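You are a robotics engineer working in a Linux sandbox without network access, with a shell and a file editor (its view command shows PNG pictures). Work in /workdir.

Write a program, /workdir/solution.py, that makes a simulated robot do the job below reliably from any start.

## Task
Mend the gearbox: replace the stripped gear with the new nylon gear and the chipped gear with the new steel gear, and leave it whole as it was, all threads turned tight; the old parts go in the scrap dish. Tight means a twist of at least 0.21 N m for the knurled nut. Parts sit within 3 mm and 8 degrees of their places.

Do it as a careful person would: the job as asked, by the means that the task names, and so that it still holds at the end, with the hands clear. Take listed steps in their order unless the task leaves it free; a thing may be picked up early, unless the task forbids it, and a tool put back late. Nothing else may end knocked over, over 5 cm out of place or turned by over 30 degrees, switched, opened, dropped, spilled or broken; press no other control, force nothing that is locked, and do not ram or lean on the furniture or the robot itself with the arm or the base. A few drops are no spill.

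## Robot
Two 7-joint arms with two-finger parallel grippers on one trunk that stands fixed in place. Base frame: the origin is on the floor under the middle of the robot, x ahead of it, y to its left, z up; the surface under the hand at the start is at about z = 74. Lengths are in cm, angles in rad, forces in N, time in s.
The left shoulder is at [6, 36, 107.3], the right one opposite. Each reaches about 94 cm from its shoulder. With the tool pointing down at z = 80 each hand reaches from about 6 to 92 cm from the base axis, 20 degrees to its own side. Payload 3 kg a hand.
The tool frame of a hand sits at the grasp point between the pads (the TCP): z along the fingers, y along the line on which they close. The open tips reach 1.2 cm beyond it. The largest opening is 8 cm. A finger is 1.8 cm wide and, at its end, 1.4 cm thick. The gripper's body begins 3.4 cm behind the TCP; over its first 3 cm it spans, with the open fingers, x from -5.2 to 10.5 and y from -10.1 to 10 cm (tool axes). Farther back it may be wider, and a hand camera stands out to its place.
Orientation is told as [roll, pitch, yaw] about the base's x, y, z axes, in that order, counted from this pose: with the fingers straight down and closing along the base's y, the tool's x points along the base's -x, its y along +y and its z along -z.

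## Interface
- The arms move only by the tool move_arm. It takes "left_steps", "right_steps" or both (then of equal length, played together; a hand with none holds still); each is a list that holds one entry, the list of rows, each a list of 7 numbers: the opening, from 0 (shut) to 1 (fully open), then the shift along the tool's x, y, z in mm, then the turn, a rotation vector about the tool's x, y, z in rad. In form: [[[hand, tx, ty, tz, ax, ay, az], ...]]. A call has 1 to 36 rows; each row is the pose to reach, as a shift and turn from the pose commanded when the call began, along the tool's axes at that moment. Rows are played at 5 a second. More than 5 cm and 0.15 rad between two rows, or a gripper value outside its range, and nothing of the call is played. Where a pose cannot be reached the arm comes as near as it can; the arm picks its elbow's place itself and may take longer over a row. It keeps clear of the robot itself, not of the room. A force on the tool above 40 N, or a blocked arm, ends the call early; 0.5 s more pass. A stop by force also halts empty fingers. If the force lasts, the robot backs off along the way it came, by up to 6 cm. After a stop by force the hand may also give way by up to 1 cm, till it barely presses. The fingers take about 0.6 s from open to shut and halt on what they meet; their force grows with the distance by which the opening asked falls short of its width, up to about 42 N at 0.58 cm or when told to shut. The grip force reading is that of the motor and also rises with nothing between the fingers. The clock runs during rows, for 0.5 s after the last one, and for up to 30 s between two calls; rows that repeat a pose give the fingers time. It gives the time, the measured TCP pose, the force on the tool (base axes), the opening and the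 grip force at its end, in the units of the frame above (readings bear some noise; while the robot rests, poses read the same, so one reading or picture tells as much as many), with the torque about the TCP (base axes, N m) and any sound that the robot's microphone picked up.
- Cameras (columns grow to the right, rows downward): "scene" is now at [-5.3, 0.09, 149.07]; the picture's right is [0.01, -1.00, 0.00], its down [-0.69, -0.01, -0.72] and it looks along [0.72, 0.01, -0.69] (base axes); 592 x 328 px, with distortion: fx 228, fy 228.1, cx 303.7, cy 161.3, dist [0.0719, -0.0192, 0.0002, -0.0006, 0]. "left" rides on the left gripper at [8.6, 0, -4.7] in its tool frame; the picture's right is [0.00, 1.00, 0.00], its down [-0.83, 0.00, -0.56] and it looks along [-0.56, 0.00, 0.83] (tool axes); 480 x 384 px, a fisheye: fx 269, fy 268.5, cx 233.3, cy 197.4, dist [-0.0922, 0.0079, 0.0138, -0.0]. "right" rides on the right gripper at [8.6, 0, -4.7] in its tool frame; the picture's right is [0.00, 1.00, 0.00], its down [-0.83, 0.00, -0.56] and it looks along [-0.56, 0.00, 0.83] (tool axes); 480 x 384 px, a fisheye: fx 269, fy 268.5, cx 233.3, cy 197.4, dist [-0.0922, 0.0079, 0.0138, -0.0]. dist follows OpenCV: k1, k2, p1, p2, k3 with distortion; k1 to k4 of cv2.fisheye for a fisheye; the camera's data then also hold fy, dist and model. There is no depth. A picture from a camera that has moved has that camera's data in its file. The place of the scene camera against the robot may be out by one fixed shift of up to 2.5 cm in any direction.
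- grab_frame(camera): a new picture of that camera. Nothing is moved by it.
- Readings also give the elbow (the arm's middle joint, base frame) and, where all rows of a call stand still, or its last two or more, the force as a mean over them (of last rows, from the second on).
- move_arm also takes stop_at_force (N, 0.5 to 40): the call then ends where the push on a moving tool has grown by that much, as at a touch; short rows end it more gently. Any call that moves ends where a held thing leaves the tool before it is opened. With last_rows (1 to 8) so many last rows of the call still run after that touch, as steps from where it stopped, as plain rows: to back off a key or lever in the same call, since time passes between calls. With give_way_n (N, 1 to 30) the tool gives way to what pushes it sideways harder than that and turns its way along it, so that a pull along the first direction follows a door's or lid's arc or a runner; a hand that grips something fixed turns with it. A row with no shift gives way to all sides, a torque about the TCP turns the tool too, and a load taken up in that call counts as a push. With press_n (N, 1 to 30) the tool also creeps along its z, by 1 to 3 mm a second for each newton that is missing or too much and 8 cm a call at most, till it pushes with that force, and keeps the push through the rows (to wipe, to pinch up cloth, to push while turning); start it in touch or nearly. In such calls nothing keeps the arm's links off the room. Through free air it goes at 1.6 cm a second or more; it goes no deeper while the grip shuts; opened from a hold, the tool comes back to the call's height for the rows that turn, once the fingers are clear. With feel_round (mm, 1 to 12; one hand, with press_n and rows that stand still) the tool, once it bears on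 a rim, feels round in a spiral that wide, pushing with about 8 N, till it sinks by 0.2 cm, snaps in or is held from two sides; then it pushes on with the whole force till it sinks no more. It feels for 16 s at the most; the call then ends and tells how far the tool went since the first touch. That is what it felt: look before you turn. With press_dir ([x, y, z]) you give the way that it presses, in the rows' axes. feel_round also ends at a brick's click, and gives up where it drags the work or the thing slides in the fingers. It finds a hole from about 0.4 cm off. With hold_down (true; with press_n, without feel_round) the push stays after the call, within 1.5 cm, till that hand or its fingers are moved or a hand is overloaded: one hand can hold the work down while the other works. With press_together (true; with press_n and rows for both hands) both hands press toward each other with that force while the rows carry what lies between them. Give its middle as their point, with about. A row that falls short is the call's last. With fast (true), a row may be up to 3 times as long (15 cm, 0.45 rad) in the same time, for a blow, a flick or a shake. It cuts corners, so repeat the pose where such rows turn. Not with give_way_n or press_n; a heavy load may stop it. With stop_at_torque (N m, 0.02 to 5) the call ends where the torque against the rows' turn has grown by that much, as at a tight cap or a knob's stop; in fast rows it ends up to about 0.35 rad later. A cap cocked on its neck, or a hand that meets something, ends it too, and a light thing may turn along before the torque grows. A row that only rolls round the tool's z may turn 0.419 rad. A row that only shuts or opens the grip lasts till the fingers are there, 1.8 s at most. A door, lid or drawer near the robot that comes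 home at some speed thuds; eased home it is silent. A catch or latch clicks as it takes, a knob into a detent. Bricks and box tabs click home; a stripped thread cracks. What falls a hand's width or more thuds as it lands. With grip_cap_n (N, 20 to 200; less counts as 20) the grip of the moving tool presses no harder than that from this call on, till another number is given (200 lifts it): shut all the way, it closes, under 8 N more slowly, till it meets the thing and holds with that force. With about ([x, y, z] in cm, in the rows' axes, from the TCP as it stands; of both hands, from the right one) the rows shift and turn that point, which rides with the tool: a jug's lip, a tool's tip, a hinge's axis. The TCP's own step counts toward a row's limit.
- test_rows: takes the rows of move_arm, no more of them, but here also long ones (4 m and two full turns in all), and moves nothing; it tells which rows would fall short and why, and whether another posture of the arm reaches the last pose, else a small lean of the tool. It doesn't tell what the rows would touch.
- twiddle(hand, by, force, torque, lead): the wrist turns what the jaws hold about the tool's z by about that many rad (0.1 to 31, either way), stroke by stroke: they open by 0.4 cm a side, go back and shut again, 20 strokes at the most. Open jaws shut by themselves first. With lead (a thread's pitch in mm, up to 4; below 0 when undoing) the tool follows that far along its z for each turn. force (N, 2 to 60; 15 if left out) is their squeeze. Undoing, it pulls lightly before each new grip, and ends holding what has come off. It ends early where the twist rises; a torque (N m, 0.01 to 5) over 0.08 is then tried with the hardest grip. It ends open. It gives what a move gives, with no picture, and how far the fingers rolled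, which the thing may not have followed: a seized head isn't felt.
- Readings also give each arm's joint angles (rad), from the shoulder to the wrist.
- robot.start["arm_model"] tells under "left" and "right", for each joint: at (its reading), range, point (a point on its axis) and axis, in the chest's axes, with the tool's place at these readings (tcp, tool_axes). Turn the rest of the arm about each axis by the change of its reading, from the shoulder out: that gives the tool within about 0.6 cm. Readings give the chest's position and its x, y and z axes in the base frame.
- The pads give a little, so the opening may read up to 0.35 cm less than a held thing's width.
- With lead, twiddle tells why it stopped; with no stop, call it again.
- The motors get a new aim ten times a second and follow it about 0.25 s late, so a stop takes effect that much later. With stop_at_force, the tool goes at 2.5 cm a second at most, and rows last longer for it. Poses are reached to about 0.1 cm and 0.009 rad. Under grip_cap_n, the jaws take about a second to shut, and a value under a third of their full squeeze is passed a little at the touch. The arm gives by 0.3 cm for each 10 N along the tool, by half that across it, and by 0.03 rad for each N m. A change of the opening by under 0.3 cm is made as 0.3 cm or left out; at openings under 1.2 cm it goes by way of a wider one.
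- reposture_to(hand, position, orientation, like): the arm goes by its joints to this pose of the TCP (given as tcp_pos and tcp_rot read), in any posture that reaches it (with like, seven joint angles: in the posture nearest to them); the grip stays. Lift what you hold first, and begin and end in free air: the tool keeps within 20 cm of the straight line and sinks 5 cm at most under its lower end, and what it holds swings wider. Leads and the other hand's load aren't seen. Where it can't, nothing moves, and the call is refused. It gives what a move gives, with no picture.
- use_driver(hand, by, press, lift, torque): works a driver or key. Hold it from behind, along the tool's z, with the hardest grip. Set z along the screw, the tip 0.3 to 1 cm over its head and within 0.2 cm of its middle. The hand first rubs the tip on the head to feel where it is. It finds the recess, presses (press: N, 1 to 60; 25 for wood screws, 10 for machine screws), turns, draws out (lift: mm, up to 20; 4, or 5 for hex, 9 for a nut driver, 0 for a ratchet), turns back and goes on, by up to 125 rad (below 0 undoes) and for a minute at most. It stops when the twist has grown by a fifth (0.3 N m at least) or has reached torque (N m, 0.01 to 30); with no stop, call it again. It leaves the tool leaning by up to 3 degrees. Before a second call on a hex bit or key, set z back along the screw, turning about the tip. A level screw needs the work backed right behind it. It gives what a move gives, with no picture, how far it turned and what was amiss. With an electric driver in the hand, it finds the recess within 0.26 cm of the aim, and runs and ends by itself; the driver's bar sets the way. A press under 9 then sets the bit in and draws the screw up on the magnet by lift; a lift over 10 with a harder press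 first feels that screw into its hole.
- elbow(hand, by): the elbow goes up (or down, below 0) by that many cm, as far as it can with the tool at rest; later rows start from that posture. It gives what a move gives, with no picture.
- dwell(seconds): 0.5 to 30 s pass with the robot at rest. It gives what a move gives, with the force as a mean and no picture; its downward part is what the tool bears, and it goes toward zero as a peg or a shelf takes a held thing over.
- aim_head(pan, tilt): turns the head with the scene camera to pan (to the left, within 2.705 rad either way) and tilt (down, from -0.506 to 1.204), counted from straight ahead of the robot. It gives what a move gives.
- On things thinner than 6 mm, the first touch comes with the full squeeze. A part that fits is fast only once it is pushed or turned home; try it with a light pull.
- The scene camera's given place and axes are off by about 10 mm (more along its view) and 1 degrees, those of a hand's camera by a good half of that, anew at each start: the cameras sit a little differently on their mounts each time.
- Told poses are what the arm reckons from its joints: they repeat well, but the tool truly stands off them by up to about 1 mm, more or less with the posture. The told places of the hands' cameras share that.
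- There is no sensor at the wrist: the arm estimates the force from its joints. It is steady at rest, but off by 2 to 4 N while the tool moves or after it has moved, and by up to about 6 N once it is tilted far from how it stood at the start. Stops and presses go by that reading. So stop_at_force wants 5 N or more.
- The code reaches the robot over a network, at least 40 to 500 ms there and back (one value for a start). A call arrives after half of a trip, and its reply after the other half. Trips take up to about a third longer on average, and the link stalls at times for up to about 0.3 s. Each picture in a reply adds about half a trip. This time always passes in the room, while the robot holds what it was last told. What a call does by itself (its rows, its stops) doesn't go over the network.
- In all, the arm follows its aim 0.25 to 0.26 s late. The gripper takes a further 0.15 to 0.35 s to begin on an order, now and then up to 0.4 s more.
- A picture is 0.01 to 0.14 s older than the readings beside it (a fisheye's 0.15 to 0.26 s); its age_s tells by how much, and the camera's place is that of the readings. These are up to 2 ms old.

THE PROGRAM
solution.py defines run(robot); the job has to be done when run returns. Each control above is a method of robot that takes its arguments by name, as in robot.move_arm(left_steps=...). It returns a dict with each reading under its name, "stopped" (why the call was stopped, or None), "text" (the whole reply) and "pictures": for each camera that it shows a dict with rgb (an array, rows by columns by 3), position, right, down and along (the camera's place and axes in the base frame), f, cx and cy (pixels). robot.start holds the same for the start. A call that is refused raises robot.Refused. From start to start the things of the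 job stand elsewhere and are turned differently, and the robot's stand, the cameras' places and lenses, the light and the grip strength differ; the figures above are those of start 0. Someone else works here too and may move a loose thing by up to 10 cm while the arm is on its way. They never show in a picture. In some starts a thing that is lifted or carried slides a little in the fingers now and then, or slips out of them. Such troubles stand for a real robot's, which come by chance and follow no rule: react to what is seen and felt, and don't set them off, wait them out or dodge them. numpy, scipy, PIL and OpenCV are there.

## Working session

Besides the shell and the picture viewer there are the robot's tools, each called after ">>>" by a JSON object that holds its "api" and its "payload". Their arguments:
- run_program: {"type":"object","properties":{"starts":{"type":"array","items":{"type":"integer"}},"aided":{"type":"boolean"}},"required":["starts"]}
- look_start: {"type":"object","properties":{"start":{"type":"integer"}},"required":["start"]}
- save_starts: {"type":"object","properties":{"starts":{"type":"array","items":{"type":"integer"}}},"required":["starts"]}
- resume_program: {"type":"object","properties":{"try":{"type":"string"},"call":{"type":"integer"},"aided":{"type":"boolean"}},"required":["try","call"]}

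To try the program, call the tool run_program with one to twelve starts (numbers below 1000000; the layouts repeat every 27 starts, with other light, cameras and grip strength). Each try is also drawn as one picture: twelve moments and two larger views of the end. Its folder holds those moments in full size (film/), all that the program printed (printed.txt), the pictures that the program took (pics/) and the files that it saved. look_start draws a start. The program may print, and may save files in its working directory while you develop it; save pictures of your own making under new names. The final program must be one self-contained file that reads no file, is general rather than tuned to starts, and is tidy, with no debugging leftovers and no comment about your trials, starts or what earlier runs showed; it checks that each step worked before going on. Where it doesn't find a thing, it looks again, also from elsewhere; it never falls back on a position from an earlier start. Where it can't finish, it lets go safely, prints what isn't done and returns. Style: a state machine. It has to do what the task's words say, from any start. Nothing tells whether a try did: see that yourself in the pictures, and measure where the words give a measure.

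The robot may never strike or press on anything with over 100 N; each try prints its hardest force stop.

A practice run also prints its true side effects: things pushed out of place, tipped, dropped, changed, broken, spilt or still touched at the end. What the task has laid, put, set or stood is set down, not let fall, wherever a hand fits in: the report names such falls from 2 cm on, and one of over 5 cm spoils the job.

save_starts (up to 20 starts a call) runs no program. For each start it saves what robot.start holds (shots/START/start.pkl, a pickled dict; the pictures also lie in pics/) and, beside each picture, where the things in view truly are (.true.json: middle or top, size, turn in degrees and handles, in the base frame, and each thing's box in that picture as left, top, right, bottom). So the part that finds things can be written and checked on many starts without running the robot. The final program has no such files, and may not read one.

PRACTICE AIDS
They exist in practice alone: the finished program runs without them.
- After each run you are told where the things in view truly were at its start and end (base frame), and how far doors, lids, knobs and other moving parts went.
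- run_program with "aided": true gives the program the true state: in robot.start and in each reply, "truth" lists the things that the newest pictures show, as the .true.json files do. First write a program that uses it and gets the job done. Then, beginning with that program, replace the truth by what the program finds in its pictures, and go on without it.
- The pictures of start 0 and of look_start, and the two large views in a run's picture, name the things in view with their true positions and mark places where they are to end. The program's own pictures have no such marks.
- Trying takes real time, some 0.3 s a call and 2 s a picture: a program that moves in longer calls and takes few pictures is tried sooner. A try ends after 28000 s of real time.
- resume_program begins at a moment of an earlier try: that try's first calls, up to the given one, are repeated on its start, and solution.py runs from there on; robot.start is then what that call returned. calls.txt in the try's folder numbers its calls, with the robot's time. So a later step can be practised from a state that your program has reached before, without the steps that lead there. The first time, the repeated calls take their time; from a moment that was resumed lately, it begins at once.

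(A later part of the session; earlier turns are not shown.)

```bash
cd /workdir && cat src/p2_vision.py
```

```text
from p1_shapes import *  #DEV

# ---------------------------------------------------------------- pictures

def sample(image, pixels):
    """An image's values at points between its pixels; 0 outside it."""
    flat = pixels.reshape(-1, 2).astype(np.float32)
    padded = np.vstack([flat, np.zeros((-len(flat) % 512, 2), np.float32)]).reshape(-1, 512, 2)
    values = cv2.remap(image, padded, None, cv2.INTER_LINEAR)
    return values.reshape(padded.size // 2, -1)[:len(flat)].reshape(pixels.shape[:-1] + image.shape[2:])


def ramp(values, start, end):
    return np.clip((values - start) / (end - start), 0, 1).astype(np.float32)


class Camera:
    """What has been learnt about a hand's camera."""

    def __init__(self):
        self.mount = np.zeros(6)  # its shift and turn off its told place
        self.table_tint = None


class Picture:
    """A hand camera's picture, with what it shows sorted by colour."""

    def __init__(self, data, camera, tool, gap):
        self.lens = data
        self.camera = camera
        self.tool = tool
        self.told_axes = np.array([data["right"], data["down"], data["along"]]).T
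        rgb = data["rgb"].astype(np.float32)
        red, green, blue = cv2.split(rgb)
        self.channels = np.dstack([cv2.GaussianBlur((red + green + blue) / 3, (0, 0), 0.6),
                                   cv2.GaussianBlur(red - blue, (0, 0), 0.9),
                                   cv2.GaussianBlur(green - (red + blue) / 2, (0, 0), 0.9)])
        self.valid = np.zeros(red.shape, np.float32)
        cv2.circle(self.valid, (int(data["cx"]), int(data["cy"])), int(0.97 * data["f"]), 1, -1)
        self.valid[:3] = self.valid[-3:] = self.valid[:, :3] = self.valid[:, -3:] = 0
        self._hide_fingers(gap)
        self.colours = self._sort_colours(rgb)

    def eye(self, mount=None):
        """The camera's place and axes."""
        mount = self.camera.mount if mount is None else mount
        return (self.lens["position"] + self.told_axes @ mount[:3],
                self.told_axes @ Rotation.from_rotvec(mount[3:]).as_matrix())

    def project(self, points, mount=None):
        place, axes = self.eye(mount)
        ray = (points - place) @ axes
        side = np.maximum(np.hypot(ray[..., 0], ray[..., 1]), 1e-9)
        angle = np.minimum(np.arctan2(side, ray[..., 2]), 1.5)
        scale = angle * np.polyval([*self.lens["dist"][::-1], 1.0], angle ** 2) / side
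        return (ray[..., :2] * scale[..., None] * [self.lens["f"], self.lens["fy"]]
                + [self.lens["cx"], self.lens["cy"]])

    def silhouette(self, hulls, border=0):
        """1 where the picture shows any of the convex hulls, or lies within a border of pixels."""
        mask = np.zeros(self.valid.shape, np.float32)
        for points in hulls:
            cv2.fillConvexPoly(mask, cv2.convexHull(self.project(points).astype(np.int32)), 1)
        return cv2.dilate(mask, np.ones((2 * border + 1,) * 2, np.uint8))

    def hide(self, shape, pose, border):
        """Leave out the part of the picture that a thing takes up."""
        hulls = [to_base(pose, hull_of(block)) for block in shape.blocks + shape.bulk]
        self.valid = self.valid * (1 - self.silhouette(hulls, border))

    def _hide_fingers(self, gap):
        margin = 0.12 if self.camera.mount.any() else 0.6
        pad = [(0.0, -1.2), (1.5, -1.2), (0.0, 1.4), (1.8, 1.4)]
        shank = [(0.6, 1.2), (2.0, 0.0), (3.0, 3.6), (5.5, 3.0)]
        hulls = [to_base(self.tool, [[x, side * (gap / 2 + y + dy), z + dz] for y, z in piece
                                     for x in (-1.0 - margin, 1.0 + margin)
                                     for dy in (-margin, margin) for dz in (-margin, margin)])
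                 for side in (-1, 1) for piece in (pad, shank)]
        self.valid *= 1 - self.silhouette(hulls)

    def _sort_colours(self, rgb):
        """Colours are judged against the table's, the commonest one in the camera's first picture."""
        red, green, blue = cv2.split(np.log(cv2.GaussianBlur(rgb, (0, 0), 1.0) + 6))
        tints = np.dstack([red - blue, (red + green + blue) / 3])
        if self.camera.table_tint is None:
            seen = tints[self.valid > 0]
            levels = np.arange(-0.5, 1.5, 0.02)
            near = max((np.abs(seen[:, 0] - level) < 0.08 for level in levels), key=np.sum)
            self.camera.table_tint = np.median(seen[near], axis=0)
        warmth, light = np.moveaxis(tints - self.camera.table_tint, -1, 0)
        blue, gold = ramp(warmth, -0.6, -0.75), ramp(warmth, 0.1, 0.2)
        cool = np.maximum(ramp(warmth, -0.13, -0.23), ramp(light, -1.0, -1.3))
        wood = (1 - cool) * (1 - gold)
        return {"wood": wood, "grey": cool * (1 - blue) * (1 - gold), "blue": blue, "gold": gold,
                "grey or greasy": (1 - wood * ramp(light, -0.7, -0.45)) * (1 - blue)}

    @lru_cache(maxsize=8)
    def slopes(self, blur):
        """The picture's structure tensor (xx, xy, yy), summed over its channels."""
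        smooth = cv2.GaussianBlur(self.channels, (0, 0), blur)
        dx, dy = (cv2.Sobel(smooth, cv2.CV_32F, *order, scale=0.125) for order in ((1, 0), (0, 1)))
        return np.dstack([(dx * dx).sum(2), (dx * dy).sum(2), (dy * dy).sum(2)]) * self.valid[..., None]


# ---------------------------------------------------------------- fitting shapes to edges

Edges = namedtuple("Edges", "points pixels normals blur")
MOUNT_SPREAD = np.array([0.6, 0.6, 0.6, 0.012, 0.012, 0.012])
FEWEST_EDGES = 25


def visible_edges(shape, pose, picture):
    """The points of a shape's outlines that the picture can show."""
    points, tangents, blur = [], [], []
    for block in shape.blocks + shape.rims:
        ring, normal = outline(block)
        for z in {block.foot, block.top}:
            points.append(at_height(ring, z))
            tangents.append(at_height(normal[:, ::-1] * [-1, 1], 0.0))
            blur.append(np.full(len(ring), block.blur * (1 if z == block.top else 2)))
    points, tangents, blur = np.vstack(points), np.vstack(tangents), np.concatenate(blur)
    sight = to_local(pose, picture.eye()[0]) - points
    sight /= np.linalg.norm(sight, axis=1, keepdims=True)
    rays = points[:, None] + sight[:, None] * np.geomspace(0.2, 14, 28)[:, None]
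    seen = np.ones(len(points), bool)
    for block in shape.blocks + shape.bulk:
        inside = (rays[..., 2] > block.foot) & (rays[..., 2] < block.top) & (plan_distance(block, rays) < 0)
        seen &= ~inside.any(1)
    pixels = picture.project(to_base(pose, points))
    along = picture.project(to_base(pose, points + 0.02 * tangents)) - pixels
    normals = along[:, ::-1] * [1, -1] / np.maximum(np.linalg.norm(along, axis=1, keepdims=True), 1e-9)
    seen &= sample(picture.valid, pixels) > 0.99
    return Edges(points[seen], pixels[seen], normals[seen], blur[seen])


def edge_support(tensor, pixels, normals):
    """0 to 1: how clearly the picture has an edge across each normal."""
    xx, xy, yy = np.moveaxis(sample(tensor, pixels), -1, 0)
    nx, ny = normals.T
    across = xx * nx * nx + 2 * xy * nx * ny + yy * ny * ny
    return np.maximum(2 * across - xx - yy, 0) / (xx + yy + 4.0)


def support(shape, pose, picture):
    """0 to 1: how well the picture's edges bear a pose out, in the direction where they do so least."""
    edges = visible_edges(shape, pose, picture)
    if len(edges.points) < FEWEST_EDGES:
        return 0.0
    values = edge_support(picture.slopes(0.8), edges.pixels, edges.normals)
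    angles = np.arange(6) * math.pi / 6
    weights = (edges.normals @ [np.cos(angles), np.sin(angles)]) ** 2 / edges.blur[:, None]
    return float((values @ weights / (weights.sum(0) + 1.0)).min())


def best_shift(shape, pose, picture, reach, turns):
    """The pose, shifted over its floor and turned, whose outlines lie best on edges."""
    shifts = square_grid((0, 0), reach, 0.12).reshape(-1, 2)
    ways = np.eye(3)[:2]
    tensor = picture.slopes(1.3)
    best, best_score = pose, -1.0
    for turn in turns:
        turned = pose + upright(0, 0, 0, turn)
        edges = visible_edges(shape, turned, picture)
        if len(edges.points) < FEWEST_EDGES:
            continue
        points = to_base(turned, edges.points)
        rates = np.stack([picture.project(points + 0.5 * way) - picture.project(points - 0.5 * way) for way in ways])
        pixels = edges.pixels + np.tensordot(shifts, rates, 1)
        scores = np.average(edge_support(tensor, pixels, edges.normals), axis=1, weights=1 / edges.blur)
        if scores.max() > best_score:
            best, best_score = turned + upright(*shifts[scores.argmax()] @ ways), scores.max()
    return best


def edge_score(shape, pose, picture):
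    """0 to 1: how well the picture's edges bear a pose out, on the whole."""
    edges = visible_edges(shape, pose, picture)
    if len(edges.points) < FEWEST_EDGES:
        return 0.0
    weights = 1 / edges.blur
    return float(edge_support(picture.slopes(1.0), edges.pixels, edges.normals) @ weights / (weights.sum() + 5.0))


def best_rise(shape, pose, picture, lowest, highest):
    """How far above a pose a shape's outlines lie best on edges, and their score."""
    score, rise = max((edge_score(shape, raised(pose, rise), picture), rise)
                      for rise in np.arange(lowest, highest, 0.05))
    return rise, score


def snap(edges, picture, reach):
    """The nearest strong edge across each outline point: (points, pixels, normals, weights)."""
    offsets = np.arange(-reach - 1, reach + 1.01, 0.5)
    tangents = edges.normals[:, ::-1] * [-1, 1] * np.maximum(1.0, 1.5 * edges.blur)[:, None]
    line = edges.pixels[:, None] + offsets[:, None] * edges.normals[:, None]
    profile = sum(sample(picture.channels, line + k * tangents[:, None]) for k in (-1, 0, 1)) / 3
    slope = np.linalg.norm(profile[:, 2:] - profile[:, :-2], axis=2)
    offsets = offsets[1:-1]
    peaks = (slope[:, 1:-1] >= slope[:, :-2]) & (slope[:, 1:-1] > slope[:, 2:])
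    merit = peaks * slope[:, 1:-1] * np.exp(-0.5 * (offsets[1:-1] / (0.6 * reach)) ** 2)
    index, rows = merit.argmax(1) + 1, np.arange(len(slope))
    before, peak, after = (slope[rows, index + k] for k in (-1, 0, 1))
    offset = offsets[index] + 0.25 * (before - after) / np.minimum(before - 2 * peak + after, -1e-6)
    found = merit.max(1) > 0
    weights = peak ** 2 / (peak ** 2 + 25.0) / edges.blur
    pixels = edges.pixels + offset[:, None] * edges.normals
    return edges.points[found], pixels[found], edges.normals[found], weights[found]


def match_edges(shape, poses, pictures, reach):
    """Each picture that shows enough of the shape, with the edges found in it."""
    edges = [visible_edges(shape, pose, picture) for pose, picture in zip(poses, pictures)]
    return [(picture, *snap(seen, picture, reach)) for picture, seen in zip(pictures, edges)
            if len(seen.points) >= FEWEST_EDGES]


def adjust(matches, pose, prior, spread, free_mount):
    """Robust least squares over a pose and, if asked, the camera's mount.

    spread tells how far the pose may lie off the prior, along and about the prior's own axes.
    """
    def misfit(values):
        moved = compose(prior, values[:6])
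        return np.concatenate([((picture.project(to_base(moved, points), values[6:]) - pixels) * normals).sum(1)
                               for picture, points, pixels, normals, _ in matches])

    if not matches:
        return pose
    camera = matches[0][0].camera
    values = np.r_[compose(invert(prior), pose), camera.mount]
    spread = np.r_[spread, MOUNT_SPREAD * free_mount]
    free = np.flatnonzero(spread)
    stiffness = 1 / spread[free] ** 2
    weights = np.concatenate([match[-1] for match in matches])
    for tolerance in (3.0, 3.0, 1.2, 1.2, 1.2):
        error = misfit(values)
        rates = np.stack([(misfit(values + 1e-4 * np.eye(12)[k]) - error) / 1e-4 for k in free], 1)
        trust = 0.25 * weights ** 2 / (1 + (error * weights / tolerance) ** 2)
        values[free] -= np.linalg.solve(rates.T @ (rates * trust[:, None]) + np.diag(stiffness),
                                        rates.T @ (trust * error) + stiffness * values[free])
    camera.mount = values[6:]
    return compose(prior, values[:6])


def refine(shape, pose, pictures, spread, prior=None, free_mount=False, reaches=(4, 3, 2)):
    """Pull a pose onto the nearest edges."""
    prior = pose if prior is None else prior
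    for reach in reaches:
        pose = adjust(match_edges(shape, [pose] * len(pictures), pictures, reach), pose, prior, spread, free_mount)
    return pose


def spread_on_floor(shape, height=0.0):
    return np.array([5.0, 5.0, height, 0.0, 0.0, 0.0 if is_round(shape) else 0.5])


def fit_standing(shape, pose, picture, reach=1.0, height=0.0):
    """The pose of an upright thing from one picture, given a guess within reach."""
    turns = (0.0,) if is_round(shape) else np.arange(-4, 5) * 0.025
    return refine(shape, best_shift(shape, pose, picture, reach, turns), [picture], spread_on_floor(shape, height))


def fit_lying(shape, point, pictures, reach):
    """The (score, pose) of a round part that lies in any way on a floor, within reach of a point on it."""
    shape = all_round(shape)

    def backing(pose):
        return np.mean([edge_score(shape, pose, picture) for picture in pictures])

    guesses = [best_shift(shape, pose + upright(*point[:3]), pictures[0], reach, [0.0]) for pose in lying_poses(shape)]
    spread = np.array([0.3, 0.3, 0.3, 0.1, 0.1, 0.0])
    pose = max((refine(shape, guess, pictures, spread) for guess in sorted(guesses, key=backing)[-8:]), key=backing)
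    x, y, z = turn_of(pose)[:, 2]
    return backing(pose), np.r_[pose[:3], math.acos(np.clip(z, -1, 1)), 0.0, math.atan2(x, -y)]


def calibrate(shape, pose, pictures):
    """Solve for a camera's mount and a thing's pose from several pictures of it."""
    singles = [fit_standing(shape, pose, picture, 2.0, height=1.0) for picture in pictures]
    spread = spread_on_floor(shape, 0.05)
    fitted = adjust(match_edges(shape, singles, pictures, 2), pose, pose, spread, True)
    return refine(shape, fitted, pictures, spread, pose, True, (4, 3, 2, 2))


# ---------------------------------------------------------------- finding things by colour

def patches(shape, colour, picture, centre, reach, yaws, floor=TABLE, count=3):
    """The best (score, pose) at which a patch of a colour has the shape's footprint."""
    solids = [shape.blocks[0]] + [MOTOR] * (MOTOR in shape.bulk)
    cell = 0.25 if is_round(shape) else 0.5
    extent = max(np.abs(outline(block)[0]).max() for block in solids) + 3.0
    grid, stamp = square_grid(centre, reach + extent, cell), square_grid((0, 0), extent, cell)
    ground = picture.colours["wood"] + (colour != "blue") * picture.colours["blue"]
    ground += (floor > TABLE) * picture.colours["grey"]
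    layers = np.dstack([picture.valid, picture.colours[colour] * picture.valid, ground * picture.valid])
    foot, middle, top = (sample(layers, picture.project(at_height(grid, floor + z)))
                         for z in np.linspace(solids[0].foot, solids[0].top, 3))
    around = np.maximum(foot, top)

    def share(values, seen, mask):
        """The mean of the values under a mask; what isn't seen counts a little against it."""
        kernel = mask.astype(np.float32) / mask.sum()
        hits, known = (cv2.filter2D(image, -1, kernel, borderType=cv2.BORDER_CONSTANT) for image in (values, seen))
        return hits / (0.7 * known + 0.3)

    scores = []
    for yaw in yaws:
        local = to_local(upright(0, 0, 0, yaw), at_height(stamp, 0.0))
        distance = np.min([plan_distance(block, local) for block in solids], axis=0)
        scores.append(share(middle[..., 1], middle[..., 0], distance < 0) ** 2
                      * share(around[..., 2], around[..., 0], (distance > 0.3) & (distance < 1.4)))
    scores = np.array(scores) * (apart(grid, np.asarray(centre)) < reach)
    best = []
    for _ in range(count):
        turn, *index = np.unravel_index(scores.argmax(), scores.shape)
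        best.append((float(scores.max()), upright(*grid[tuple(index)], floor, yaws[turn])))
        scores[:, apart(grid, best[-1][1]) < 2.5] = 0
    return best
```

```bash
cd /workdir && cat src/p3_hand.py src/p4_scene.py
```

```text
from p2_vision import *  #DEV

# ---------------------------------------------------------------- things

class Setback(Exception):
    """A step didn't go as meant; it may be tried again."""


class Thing:
    """Something in the room: where it was last seen and what carries it."""

    def __init__(self, name, shape, colour):
        self.name = name
        self.own_shape = shape
        self.colour = colour
        self.base = None  # the case, the dish or a hand; None on the table
        self.place = None  # the pose in the base's axes; None while it is missing

    @property
    def shape(self):
        return self.own_shape

    @property
    def pose(self):
        return self.place if self.base is None else compose(self.base.pose, self.place)

    def rest_on(self, base, pose):
        self.base = base
        self.place = pose if base is None else compose(invert(base.pose), pose)


class Part(Thing):
    """A piece of the gearbox.

    It is gripped hold above its foot, where it is width wide. seat is its place in
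    the case, and it meets its pin with its foot entry above the table. Slid down the pin,
    it comes to a stop rest above its seat.
    """

    def __init__(self, name, shape, colour, hold, width, seat, entry, rest=0.0):
        super().__init__(name, shape, colour)
        self.hold = hold
        self.width = width
        self.seat = seat
        self.entry = entry
        self.rest = rest
        self.astray = False  # it isn't where it was put, or it has slipped, and hasn't been seen since


# ---------------------------------------------------------------- hands

ROW_SHIFT = 3.0
ROW_TURN = 0.125
ROW_ROLL = 0.4
ROWS_PER_CALL = 24
FULL_OPENING = 8.0
FINGER_ROOM = 1.3
ARM_LENGTH = 71.8  # shoulder to wrist, stretched
WRIST_OFFSET = np.array([8.8, 20.7])  # from the TCP back and up to the wrist, fingers down
WRIST_RANGE = 1.75  # how far the yaw is turned off the bearing as a rule
WRIST_LIMIT = 2.2
ELBOW_SWAY = 7.0
BODY = Block(-2.65, 0.0, 7.85, 10.1, 3.0, 3.4, 6.4)


def steps_between(start, end, shift=ROW_SHIFT):
    """Poses on the straight way from start to end, one for each row."""
    change = end - start
    count = math.ceil(max(np.linalg.norm(change[:3]) / shift, np.linalg.norm(change[3:]) / ROW_TURN, 1))
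    return [start + change * (k + 1) / count for k in range(count)]


def gripper_blocks(gap):
    """The room that a gripper takes up."""
    fingers = [(0.75, 0.75, -1.2), (1.6, 1.0, 0.3), (2.8, 1.8, 1.8)]
    return [BODY] + [Block(0.0, side * (gap / 2 + out), 1.0, half, 0.2, foot, BODY.foot)
                     for side in (-1, 1) for out, half, foot in fingers]


class Hand:
    """One arm with its gripper and camera. Its yaw is counted on past a half turn, as the wrist is wound."""

    def __init__(self, robot, side):
        self.robot = robot
        self.side = side
        self.sign = 1 if side == "left" else -1
        self.shoulder = np.array([6.0, 36.0 * self.sign, 107.3])
        self.home = upright(35.0, 31.0 * self.sign, 104.0)
        self.camera = Camera()
        self.calibrated_on = set()
        self.load = None
        self.sighting_error = 0.0  # how much too high the camera sees the load
        self.opening = FULL_OPENING
        self._read(robot.start)

    def _read(self, reply):
        joints = reply[self.side + "_joint angles"]
        wound = self.sign * (joints[6] - joints[0] - joints[2])
        self.pose = np.r_[reply[self.side + "_tcp_pos"], reply[self.side + "_tcp_rot"]]
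        self.pose[5] = wound + wrap(self.pose[5] - wound)
        self.gap = reply[self.side + "_finger_gap"]
        self.elbow = np.array(reply[self.side + "_elbow"])

    def _call(self, control, **arguments):
        try:
            reply = control(**arguments)
        except self.robot.Refused as refusal:
            raise Setback(f"the {self.side} arm refused a call: {refusal}") from None
        self._read(reply)
        return reply

    def stretch(self, pose):
        return float(apart(pose, self.shoulder))

    def bearing(self, pose):
        return math.atan2(pose[1] - self.shoulder[1], pose[0] - self.shoulder[0])

    def spare_reach(self, pose):
        x, y, z = to_local(pose, self.shoulder)
        return ARM_LENGTH - math.hypot(math.hypot(x, y) - WRIST_OFFSET[0], z - WRIST_OFFSET[1])

    def straighten_elbow(self):
        """The elbow drifts sideways as the arm works; bring it back up, away from walls."""
        bearing = self.bearing(self.pose)
        if abs(to_local(upright(*self.shoulder, bearing), self.elbow)[1]) > ELBOW_SWAY:
            self._call(self.robot.elbow, hand=self.side, by=15)

    def pose_for(self, part_pose, yaw):
        """The hand's pose, at about that yaw, that puts its load at part_pose."""
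        if is_round(self.load.shape):
            part_pose = upright(*part_pose[:3], yaw + self.load.place[5])
        pose = compose(part_pose, invert(self.load.place))
        pose[5] = yaw + wrap(pose[5] - yaw)
        return pose

    def play(self, poses, **options):
        """Go through poses, one to a row. Tells why it was stopped, or None."""
        for first in range(0, len(poses), ROWS_PER_CALL):
            axes = turn_of(self.pose) @ FINGERS_DOWN
            stopped = self._move([[*(10 * (pose[:3] - self.pose[:3]) @ axes),
                                   *Rotation.from_matrix(axes.T @ turn_of(pose) @ FINGERS_DOWN).as_rotvec()]
                                  for pose in poses[first:first + ROWS_PER_CALL]], **options)
            if stopped:
                return stopped
        return None

    def _move(self, steps, **options):
        rows = [[float(value) for value in (self.opening / FULL_OPENING, *step)] for step in steps]
        stopped = self._call(self.robot.move_arm, **{self.side + "_steps": [rows]}, **options)["stopped"]
        part = self.load
        if part and self.gap < part.width - 0.7:
            part.rest_on(None, upright(*part.pose[:2], TABLE, part.pose[5]))
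            part.astray = True
            self.load = None
            raise Setback(f"the {part.name} slipped out of the fingers")
        return stopped

    def roll_to(self, yaw):
        """Turn quickly about the tool's own axis."""
        angle = self.pose[5] - yaw
        angles = np.linspace(0.0, angle, math.ceil(abs(angle) / ROW_ROLL) + 1)
        self._move([[0, 0, 0, 0, 0, angle] for angle in angles])

    def follow(self, waypoints, shift=ROW_SHIFT):
        """Move through free air, straight from each waypoint to the next."""
        poses = [self.pose]
        for waypoint in waypoints:
            if np.abs(waypoint - poses[-1]).max() > 0.001:
                poses += steps_between(poses[-1], waypoint, shift)
        stopped = self.play(poses[1:] + poses[-1:])
        error = self.pose - poses[-1]
        if stopped or np.linalg.norm(error[:3]) > 1.0 or np.abs(error[3:]).max() > 0.1:
            raise Setback(f"the {self.side} hand didn't get to its aim: {stopped or 'out of reach'}")

    def settle(self, pose):
        """Go to a pose nearby and correct what the arm falls short."""
        for _ in range(3):
            self.follow([pose], shift=1.5)
            if apart(self.pose, pose) < 0.09:
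                break

    def probe(self, pose, force):
        """Move slowly to a pose, or till the push grows by a force. Tells how far short it ended."""
        self.play(steps_between(self.pose, pose, 0.3), stop_at_force=force)
        return float(np.linalg.norm(self.pose[:3] - pose[:3]))

    def feel_down(self):
        """Press the load down, feeling round for its pin."""
        self.play([self.pose] * 3, press_n=8, feel_round=4)

    def wiggle_down(self, angle, force):
        """Press the load down, turning it to and fro."""
        swing = angle * np.sin(np.linspace(0.0, 2 * math.pi, 21))
        self.play([self.pose + upright(0, 0, 0, turn) for turn in swing], press_n=force)

    def set_opening(self, opening):
        self.opening = opening
        self.play([self.pose] * 3)

    def twist(self, readings):
        """The torque about the vertical, as the median of some readings."""
        return np.median([self._call(self.robot.dwell, seconds=0.5)[self.side + "_ft_torque"][2]
                          for _ in range(readings)])

    def take(self, part, pose):
        self.opening = 0.0
        self.load = part
        part.rest_on(self, pose)

    def release(self, base, pose):
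        """Let go of the load where it stands."""
        self.load.rest_on(base, pose)
        self.load = None
        self.back_off()

    def let_go(self):
        """Lower the load straight down till it touches, and leave it there."""
        part = self.load
        self.probe(raised(self.pose, TABLE + 1.0 - self.pose[2]), force=6)
        part.astray = True
        self.release(None, upright(*part.pose[:2], TABLE, part.pose[5]))

    def back_off(self):
        """Open the fingers a little and draw them up."""
        self.set_opening(self.gap + FINGER_ROOM)
        self.follow([raised(self.pose, 4.0)])

    def picture(self):
        data = self.robot.grab_frame(camera=self.side)["pictures"][self.side]
        return Picture(data, self.camera, self.pose, self.gap)
from p3_hand import *  #DEV

# ---------------------------------------------------------------- the table and what is on it

WORK_CENTRE = np.array([62.0, 0.0])
WORK_RADIUS = 60.0
SURE_SUPPORT = 0.65
LEAST_SUPPORT = 0.5


class Case(Thing):
    """The gear case, whose looks depend on what is fitted to it."""

    def __init__(self, cover, nut):
        super().__init__("gear case", OPEN_CASE, "grey or greasy")
        self.cover = cover
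        self.nut = nut

    @property
    def shape(self):
        if self.cover.base is not self:
            return self.own_shape
        return closed_case(*(round(part.place[2], 1) for part in (self.cover, self.nut) if part.base is self))


class Scene:
    """All that is known about the things and the free table between them."""

    def __init__(self):
        cluster = dict(hold=3.1, width=2.15, seat=upright(POST.x, POST.y, 3.0), entry=POST.top)
        wheel = dict(hold=3.25, width=2.15, seat=upright(0, 0, 4.7), entry=STUD.top)
        self.nut = Part("knurled nut", NUT, "gold", 1.5, 2.9, upright(0, 0, 9.8), STUD.top, rest=0.7)
        self.cover = Part("cover", COVER, "grey", 4.9, 3.55, upright(0, 0, 4.6), STUD.top)
        self.chipped = Part("chipped gear", WHEEL, "grey", **wheel)
        self.stripped = Part("stripped gear", CLUSTER, "gold", **cluster)
        self.nylon = Part("nylon gear", CLUSTER, "grey", **cluster)
        self.steel = Part("steel gear", WHEEL, "grey", **wheel)
        self.case = Case(self.cover, self.nut)
        self.dish = Thing("scrap dish", DISH, "blue")
        for part in (self.nut, self.cover, self.chipped, self.stripped):
            part.base, part.place = self.case, part.seat
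        self.parts = [self.steel, self.nylon, self.cover, self.nut, self.chipped, self.stripped]
        self.things = [self.case, self.dish] + self.parts
        self.grid = square_grid(WORK_CENTRE, 80.0, 1.0)
        self.bare = np.zeros(self.grid.shape[:2], bool)
        self.covered = np.zeros(self.grid.shape[:2], bool)

    def known(self, but=()):
        """The things whose places are known and that are in no hand."""
        return [thing for thing in self.things
                if thing not in but and not isinstance(thing.base, Hand) and thing.place is not None
                and (thing.base is None or thing.base.place is not None)]

    def roofs(self, but=()):
        points = [to_base(thing.pose, roof_of(thing.shape)) for thing in self.known(but)]
        return np.vstack(points + [np.zeros((1, 3))])

    # -- finding things

    def spot(self, thing, pictures, centre, reach):
        """Look for a thing that stands on the table or in the dish. Tells whether it was found."""
        slack = 0.0 if pictures[0].camera.mount.any() else 1.0
        if is_round(thing.shape):
            yaws = [0.0]
        elif thing.place is None:
            yaws = np.arange(-24, 24) * math.pi / 24
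        else:
            yaws = np.arange(-10, 11) * math.pi / 24 + thing.pose[5]
        best, best_merit = None, 0.0
        for picture in pictures:
            for score, guess in patches(thing.shape, thing.colour, picture, centre, reach, yaws):
                if score < (0.6 if is_round(thing.shape) else 0.4) or self._taken(thing, guess):
                    continue
                guess[2] = self.floor_at(thing, guess)
                pose = fit_standing(thing.shape, guess, picture, 1.3, slack)
                backing = support(thing.shape, pose, picture)
                if backing > LEAST_SUPPORT and backing * score ** 2 > best_merit:
                    best, best_merit = upright(*pose[:2], guess[2], pose[5]), backing * score ** 2
        if best is not None:
            thing.rest_on(self.dish if best[2] > TABLE else None, best)
        return best is not None

    def track(self, thing, picture):
        """Bring a thing's place up to date from a close picture. Tells whether it was found."""
        slack = 0.0 if picture.camera.mount.any() else 1.0
        pose = fit_standing(thing.shape, thing.pose, picture, 1.0 + slack, slack)
        if support(thing.shape, pose, picture) > (LEAST_SUPPORT if apart(pose, thing.pose) < 0.4 else SURE_SUPPORT):
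            thing.rest_on(thing.base, upright(*pose[:2], thing.pose[2], pose[5]))
            return True
        return self.spot(thing, [picture], thing.pose, 14.0)

    def rise_on_pin(self, part, picture, highest):
        """How far above its seat a picture shows a part on its pin, or None if it doesn't."""
        rise, score = best_rise(part.shape, compose(self.case.pose, part.seat), picture, -0.15, highest)
        return rise if score > LEAST_SUPPORT else None

    def sightings(self, part, picture, centre):
        """Points on the table, in the dish or on the cover where a picture shows the part's colour, best first."""
        lid = self.cover.pose[2] + COVER.blocks[0].top
        found = []
        for floor in [TABLE, lid] if part is self.nut else [TABLE]:
            for score, point in patches(part.shape, part.colour, picture, centre, 22.0, [0.0], floor):
                if floor == TABLE:
                    point[2] = self.floor_at(part, point)
                elif plan_distance(COVER.blocks[0], to_local(self.cover.pose, point[:3])) > 0:
                    continue
                if score > 0.25 and not self._taken(part, point):
                    found.append((score, point))
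        return [point for _, point in sorted(found, key=lambda sighting: -sighting[0])]

    def _taken(self, thing, pose):
        """Whether a pose lies within another thing of the same colour."""
        others = [other for other in self.known(but=[thing]) if thing.colour in other.colour]
        return any(plan_distance(block, point) < 0 and point[2] < block.top
                   for other in others for point in [to_local(other.pose, pose[:3])]
                   for block in other.shape.blocks + other.shape.bulk)

    def in_dish(self, point):
        return self.dish.place is not None and plan_distance(DISH.blocks[0], to_local(self.dish.pose, point[:3])) < -1.0

    def floor_at(self, thing, pose):
        return TABLE + DISH_FLOOR * (isinstance(thing, Part) and self.in_dish(pose))

    # -- free room

    def map_table(self, picture):
        """Note where a picture shows bare table, and where things that aren't the job's."""
        pixels = picture.project(at_height(self.grid, TABLE))
        own = picture.silhouette([to_base(thing.pose, roof_of(thing.shape)) for thing in self.known()], border=8)
        self.bare |= sample(picture.colours["wood"] * picture.valid, pixels) > 0.8
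        self.covered |= sample(picture.colours["grey"] * picture.valid * (1 - own), pixels) > 0.8

    def _distance_map(self, blocked):
        free, blocked = (cv2.distanceTransform(mask.astype(np.uint8), cv2.DIST_L2, 5) for mask in (~blocked, blocked))
        return free - blocked

    def leeway(self, pose):
        """How far a gripper's body stays from walls and other tall things, seen from above."""
        tall = cv2.morphologyEx((self.covered & ~self.bare).astype(np.uint8), cv2.MORPH_OPEN, np.ones((5, 5)))
        cells = to_base(pose, hull_of(BODY))[:, :2] - self.grid[0, 0]
        return float(sample(self._distance_map(tall > 0), cells[:, ::-1]).min())

    def room_on_table(self, but):
        """For each grid point, the distance to the nearest thing or edge of the table."""
        blocked = ~self.bare
        cells = np.rint(self.roofs(but)[:, :2] - self.grid[0, 0]).astype(int).clip(0, len(blocked) - 1)
        blocked[cells[:, 0], cells[:, 1]] = True
        return self._distance_map(blocked)


def clear_height(blocks, pose, roofs, margin):
    """The least z at which blocks that ride with an upright pose pass over all the roofs."""
    local = to_local(upright(*pose[:2], 0.0, pose[5]), roofs)
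    return max(local[plan_distance(block, local) < margin, 2].max(initial=TABLE) - block.foot for block in blocks)


def fouls(blocks, pose, roofs, margin):
    """Whether blocks that ride with any pose, or what lies behind them, come within a margin of the roofs."""
    local = to_local(pose, roofs)
    return any(((plan_distance(block, local) < margin) & (local[:, 2] > block.foot - margin)).any() for block in blocks)


def carried_blocks(hand):
    """The room that a hand takes up with its load."""
    blocks = gripper_blocks(max(hand.gap, hand.opening))
    if hand.load:
        points = to_base(hand.load.place, roof_of(hand.load.shape))
        blocks.append(disc(np.linalg.norm(points[:, :2], axis=1).max(), points[:, 2].min(), 0.0))
    return blocks
```

```bash
cd /workdir && sed -n 1,340p src/p5_job.py
```

```text
from p4_scene import *  #DEV

# ---------------------------------------------------------------- handling

EASY_STRETCH = 77.5
LOOK_HEIGHT = 10.0
YAWS = np.linspace(-WRIST_RANGE, WRIST_RANGE, 41)
# Far views: x, y (towards the hand's own side), z and yaw.
FAR_VIEWS = [(54, 22, 114, 0.0), (62, 4, 112, -0.4), (42, 26, 110, 0.3), (66, 26, 110, 0.0)]
# Views for calibrating a camera: height over the grip and turn off the bearing.
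NEAR_VIEWS = [(13.0, 0.0), (9.0, 0.9), (9.0, -0.9), (4.5, 0.0)]
LEAST_SCORE = 0.4
UPRIGHT_TILT = 0.25
# With the TCP LEANING_HOLD above the table, the hand can pitch from GRASP_LEAN to SET_LEAN.
LEANING_HOLD = 1.7
GRASP_LEAN = -0.43
SET_LEAN = 0.93


class Handler:
    """Looks at things, picks them up and puts them down, with whichever hand reaches."""

    def __init__(self, robot, scene):
        self.scene = scene
        self.hands = [Hand(robot, "left"), Hand(robot, "right")]

    # -- moving about

    def travel(self, hand, aim):
        """Go to a pose, passing low over what lies between."""
        way = [hand.pose] + steps_between(hand.pose, aim, 2.5)
        blocks, roofs = carried_blocks(hand), self.scene.roofs()
        lowest = TABLE + 3.0 - min(block.foot for block in blocks) if hand.load else TABLE + 14.5
        heights = np.array([max(clear_height(blocks, pose, roofs, 4.0) + 1.5, lowest) for pose in way])
        heights[[0, -1]] = np.maximum(heights[[0, -1]], [hand.pose[2], aim[2]])
        rows = np.arange(len(way))
        heights = (heights - 1.5 * np.abs(rows[:, None] - rows)).max(1)
        hand.follow([raised(pose, z - pose[2]) for pose, z in zip(way, heights)] + [aim])
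        if aim[2] > TABLE + 15.0:
            hand.straighten_elbow()

    def go_home(self, hand):
        if np.abs(hand.pose - hand.home).max() > 1.0:
            self.travel(hand, hand.home)

    def use(self, hand):
        """Get the other hand out of the way."""
        for other in self.hands:
            if other is not hand:
                self.go_home(other)
        return hand

    def nearest_hand(self, *poses):
        return min(self.hands, key=lambda hand: max(hand.stretch(pose) for pose in poses))

    def serves(self, hand, pose, slack=0.0):
        return hand.stretch(pose) <= max(EASY_STRETCH, self.nearest_hand(pose).stretch(pose)) + slack

    def viewpoint(self, hand, point, height, yaw):
        """A pose over a point, drawn back as far as reach and tall things ask."""
        pose = upright(*point[:2], point[2] + height, yaw)
        back = upright(*(hand.shoulder[:2] * [1.0, 0.7] - pose[:2]), 0.0)
        back /= np.linalg.norm(back)
        views = [pose + back * k for k in np.arange(0.0, 30.0, 0.5)]
        return next((view for view in views if hand.spare_reach(view) > 0.7 and self.scene.leeway(view) > -1.0),
                    views[-1])

    # -- looking

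    def survey(self, things):
        """Look over the table from one place after another till the things are found."""
        missing = list(things)
        for x, y, z, yaw in FAR_VIEWS:
            pictures = []
            for hand in self.hands:
                if not hand.load:
                    for view in (upright(x, y * hand.sign, z, yaw * hand.sign), hand.home):
                        self.travel(self.use(hand), view)
                        pictures.append(hand.picture())
            missing = [thing for thing in missing if not self.scene.spot(thing, pictures, WORK_CENTRE, WORK_RADIUS)]
            if not missing:
                for picture in pictures:
                    self.scene.map_table(picture)
                return
        raise Setback("can't find the " + " and the ".join(thing.name for thing in missing))

    def grip_point(self, thing):
        """The point of a thing over which a hand hovers to look at it."""
        height = thing.hold if isinstance(thing, Part) else height_of(thing.shape)
        return raised(thing.pose, height)

    def clear_picture(self, hand):
        picture = hand.picture()
        if hand.load:
            self.measure_grip(hand, picture)
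            picture.hide(hand.load.shape, hand.load.pose, border=5)
        return picture

    def view(self, hand, thing, height, yaw=None):
        """A picture from above a thing."""
        yaw = hand.bearing(thing.pose) if yaw is None else yaw
        self.travel(hand, self.viewpoint(hand, self.grip_point(thing), height, yaw))
        return self.clear_picture(hand)

    def look_at(self, hand, thing, yaw=None, height=LOOK_HEIGHT):
        """Find a thing's exact place from close above it; gives the picture."""
        for _ in range(4):
            before = thing.pose
            picture = self.view(hand, thing, height, yaw)
            if not self.scene.track(thing, picture):
                self.look_round(hand, thing)
            elif not hand.load and not hand.calibrated_on & {thing, self.scene.case} and (
                    thing is self.scene.case or not hand.calibrated_on):
                self.calibrate_on(hand, thing)
            elif apart(before, thing.pose) < 1.5:
                return picture
            if not self.serves(hand, thing.pose, slack=1.5) and thing is not self.scene.dish:
                raise Setback(f"the {thing.name} has moved out of reach")
        raise Setback(f"can't get a steady look at the {thing.name}")

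    def look_round(self, hand, thing):
        """Look for a thing that isn't where it was, first from higher up."""
        for forward, turn in ((5.0, 0.0), (0.0, 0.8), (0.0, -0.8)):
            point = upright(*thing.pose[:2], TABLE) + upright(forward, 0.0, 0.0)
            self.travel(hand, self.viewpoint(hand, point, 30.0, hand.bearing(point) + turn))
            if self.scene.spot(thing, [self.clear_picture(hand)], thing.pose, 22.0):
                return
        self.survey([thing])
        self.use(hand)

    def find_astray(self, part):
        """See where and how a part has come to lie."""
        scene = self.scene
        hand = self.use(self.nearest_hand(part.pose))
        hand.opening = FULL_OPENING
        last, seat = upright(*part.pose[:2], TABLE + STUD.top), compose(scene.case.pose, part.seat)
        for turn in (0.0, 0.8, -0.8):
            self.travel(hand, self.viewpoint(hand, last, 8.0, hand.bearing(last) + turn))
            picture = hand.picture()
            rise = scene.rise_on_pin(part, picture, part.entry - part.seat[2]) if apart(last, seat) < 5.0 else None
            if rise is not None:
                part.rest_on(scene.case, raised(seat, rise))
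                return
            if any(self.examine(hand, part, point) for point in scene.sightings(part, picture, last)):
                return
        if apart(last, seat) < 1.0:
            part.rest_on(scene.case, raised(seat, part.rest))
            return
        self.look_round(hand, part)
        if not self.examine(self.use(self.nearest_hand(part.pose)), part, part.pose):
            raise Setback(f"can't make out how the {part.name} lies")

    def examine(self, hand, part, point):
        """Look from three sides for a part that lies in any way at a point. Tells whether it is there."""
        scene = self.scene
        if not is_round(part.shape):
            part.rest_on(None, upright(*point[:3], part.pose[5]))
            return scene.spot(part, [self.view(hand, part, LOOK_HEIGHT)], point, 10.0)
        pictures = []
        for turn in (0.0, 0.9, -0.9):
            self.travel(hand, self.viewpoint(hand, point, LOOK_HEIGHT + 2.0, hand.bearing(point) + turn))
            pictures.append(hand.picture())
        score, pose = fit_lying(part.shape, point, pictures, 1.8)
        if score < LEAST_SCORE:
            return False
        if pose[3] < UPRIGHT_TILT and abs(pose[2] - point[2]) < 0.7:
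            pose = upright(*pose[:2], point[2])
        part.rest_on(scene.dish if scene.in_dish(to_base(pose, hub_of(part.shape))) else None, pose)
        return True

    def calibrate_on(self, hand, thing):
        """Learn how a camera sits on its mount by looking at a thing from several sides."""
        pictures = []
        for height, turn in NEAR_VIEWS:
            self.travel(hand, self.viewpoint(hand, self.grip_point(thing), height, hand.bearing(thing.pose) + turn))
            pictures.append(hand.picture())
        mount = hand.camera.mount
        pose = calibrate(thing.shape, thing.pose, pictures)
        if min(support(thing.shape, pose, picture) for picture in pictures) < LEAST_SUPPORT:
            hand.camera.mount = mount
            return
        thing.rest_on(thing.base, upright(*pose[:2], thing.pose[2], pose[5]))
        hand.calibrated_on.add(thing)

    def measure_grip(self, hand, picture):
        """Notice if the load has slid down between the fingers."""
        part = hand.load
        rise, score = best_rise(part.shape, raised(part.pose, hand.sighting_error), picture, -1.5, 0.8)
        if abs(rise) > 0.17 and score > LEAST_SCORE:
            part.place = raised(part.place, rise)

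    # -- choosing how and where

    def choose_yaw(self, hand, part, pose, base):
        """The yaw at which a hand best gets at a part that is, or is to be, at a pose."""
        scene = self.scene
        roofs = scene.roofs(but=[part])
        blocks = gripper_blocks(part.width + FINGER_ROOM)

        def cost(yaw):
            grasp = upright(*pose[:2], pose[2] + part.hold, yaw)
            total = abs(yaw - hand.bearing(pose)) + 0.5 * max(0.0, 3.0 - scene.leeway(grasp))
            across = abs(wrap(yaw - scene.case.pose[5]))
            if part is scene.cover:
                total += 3.0 * abs(math.cos(yaw - pose[5])) + 10.0 * (abs(
                    wrap(yaw + scene.case.pose[5] - pose[5] - hand.bearing(scene.case.pose))) > WRIST_RANGE - 0.1)
            elif base is scene.case and part is not scene.nut:
                # Only at these angles do the finger links and the palm pass the stud and the other gear.
                total += 100.0 * (abs(across - math.pi / 4) > 0.15 and across < 2.4)
            if base is not scene.case:
                total += sum(weight * (clear_height(blocks, grasp, roofs, margin) > grasp[2] - 0.3)
                             for margin, weight in ((0.0, 100.0), (0.5, 3.0), (1.5, 1.0)))
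            return total

        return min(hand.bearing(pose) + YAWS, key=cost)

    def free_spot(self, part, hands, towards=None, room=None):
        """A place on the table for a part, near to it and in easy reach of the hands."""
        scene = self.scene
        block = part.shape.blocks[0]
        radius = math.hypot(block.half_x, block.half_y)
        room = room or 9.0 + 0.4 * radius
        free = scene.room_on_table(but=[part])
        cost = apart(scene.grid, part.pose) + 8.0 * np.maximum(0.0, room - free) + 1000.0 * (free < radius + 1.5)
        if towards is not None:
            cost += apart(scene.grid, towards)
        for hand in self.hands:
            if hand in hands:
                stretch = apart(scene.grid, hand.shoulder)
                cost += 8.0 * (np.maximum(0.0, stretch - 68.0) + np.maximum(0.0, 38.0 - stretch))
            if hands != [hand]:
                cost += 8.0 * np.maximum(0.0, 30.0 - apart(scene.grid, hand.home))
        for other in scene.known(but=[part]):
            if other.base is None and other is not scene.dish:
                cost += 8.0 * np.maximum(0.0, 13.0 - apart(scene.grid, other.pose))
        centre = upright(*scene.grid.reshape(-1, 2)[cost.argmin()], TABLE, part.pose[5])
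        return compose(centre, upright(-block.x, -block.y, 0.0))

    def dish_spot(self, hand, part):
        """A place on the dish's floor that is clear of its walls and of what lies in it."""
        dish = self.scene.dish
        grid = at_height(square_grid((0, 0), 8.0, 0.25).reshape(-1, 2), DISH_FLOOR)
        room = -plan_distance(DISH.blocks[0], grid) - 0.3
        others = [other for other in self.scene.known(but=[part]) if other.base is dish]
        for other in others:
            room = np.minimum(room, apart(grid, other.place) - other.shape.blocks[0].radius)
        points = to_base(dish.pose, grid)
        merit = 10.0 * np.minimum(room - part.shape.blocks[0].radius, 1.1) - 0.05 * apart(points, hand.shoulder)
        if not others:
            merit += np.abs(grid[:, 1]) - np.abs(grid[:, 0])
        return upright(*points[merit.argmax()])

    # -- picking and placing

    def reach_for(self, hand, part):
        """Bring the open fingers round a part."""
        scene = self.scene
        landmark = scene.case if part.base is scene.case else part
        hand.opening = FULL_OPENING
        self.look_at(hand, landmark, self.choose_yaw(hand, part, part.pose, part.base))
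        grasp = upright(*self.grip_point(part)[:3], self.choose_yaw(hand, part, part.pose, part.base))
        if hand.spare_reach(grasp) < 0.0:
            raise Setback(f"the {part.name} is out of reach")
        hand.opening = part.width + FINGER_ROOM
        self.travel(hand, raised(grasp, 4.0))
        hand.settle(raised(grasp, height_of(part.shape) - part.hold + 2.0))
        if hand.probe(grasp, force=8) > 0.35:
            raise Setback(f"something is in the way at the {part.name}")

    def pick(self, hand, part):
        self.reach_for(hand, part)
        pose = part.pose
        hand.set_opening(0.0)
        if abs(hand.gap - part.width) > 0.4:
            raise Setback(f"the fingers missed the {part.name}")
        self.lift(hand, part, pose)

    def lift(self, hand, part, pose):
        """Draw a part that the fingers hold straight up, off its pin if it is on one."""
        on_pin = part.base is self.scene.case
        hand.take(part, pose)
        part.place[1] = 0.0
        hand.sighting_error = best_rise(part.shape, part.pose, hand.picture(), -0.5, 0.5)[0]
        self.draw_off(hand, on_pin)

    def draw_off(self, hand, on_pin=True):
        part = hand.load
        rise = max(1.5, on_pin * (TABLE + part.entry + 0.5 - part.pose[2]))
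        if hand.probe(raised(hand.pose, rise), force=25) > 0.8:
            raise Setback(f"the {part.name} is stuck")

    def set_down(self, hand, pose, base):
        """Stand the load on the table or in the dish."""
        part = hand.load
        yaw = self.carrying_yaw(hand, pose, base)
        self.travel(hand, hand.pose_for(raised(pose, 3.0), yaw))
        self.measure_grip(hand, hand.picture())
        hand.settle(hand.pose_for(raised(pose, 1.0), yaw))
        hand.probe(hand.pose_for(raised(pose, -1.0), yaw), force=6)
        if part.pose[2] > pose[2] + 0.6:
            raise Setback(f"something is in the way under the {part.name}")
        hand.release(base, upright(*part.pose[:2], pose[2], part.pose[5]))

    def carrying_yaw(self, hand, pose, base):
        if is_round(hand.load.shape):
            return self.choose_yaw(hand, hand.load, pose, base)
        bearing = hand.bearing(pose)
        return bearing + wrap(pose[5] - hand.load.place[5] - bearing)

    def thread_on(self, hand):
        """Slide the load down its pin; tells how far it stays above its seat."""
        part, case = hand.load, self.scene.case
        yaw = self.carrying_yaw(hand, compose(case.pose, part.seat), case)
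        self.look_at(hand, case, yaw, height=STUD.top + 2.5 - part.place[2] - height_of(case.shape))
        seat = compose(case.pose, part.seat)
        yaw = self.carrying_yaw(hand, seat, case)
        self.travel(hand, hand.pose_for(raised(seat, STUD.top + 1.5 - part.seat[2]), yaw))
        hand.settle(hand.pose_for(raised(seat, part.entry + 0.6 - part.seat[2]), yaw))
        for attempt in range(4):
            proud = part.pose[2] - seat[2]
            if attempt == 0:
                hand.probe(raised(hand.pose, -proud - 0.8), force=7)
            elif part.pose[2] > TABLE + part.entry - 0.3:
                hand.feel_down()
            else:
                hand.wiggle_down(0.05 if part is self.scene.cover else 0.15, 8 * attempt)
            if part.pose[2] - seat[2] < part.rest + 0.2:
                break
        return part.pose[2] - seat[2] - part.rest

    def turn_over(self, part):
        """Carry a round part to a free spot, turning it as far towards upright as the hand can lean."""
        scene = self.scene
        hand = self.use(self.nearest_hand(part.pose))
        width = 2 * part.shape.blocks[0].radius
        hand.opening = min(width + FINGER_ROOM + 0.3, FULL_OPENING)
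        grasp, lean = self.choose_turning_grasp(hand, part)
        self.travel(hand, upright(*grasp[:2], grasp[2] + 6.0, grasp[5]))
        hand.settle(raised(grasp, 5.0))
        if hand.probe(grasp, force=8) > 0.5:
```

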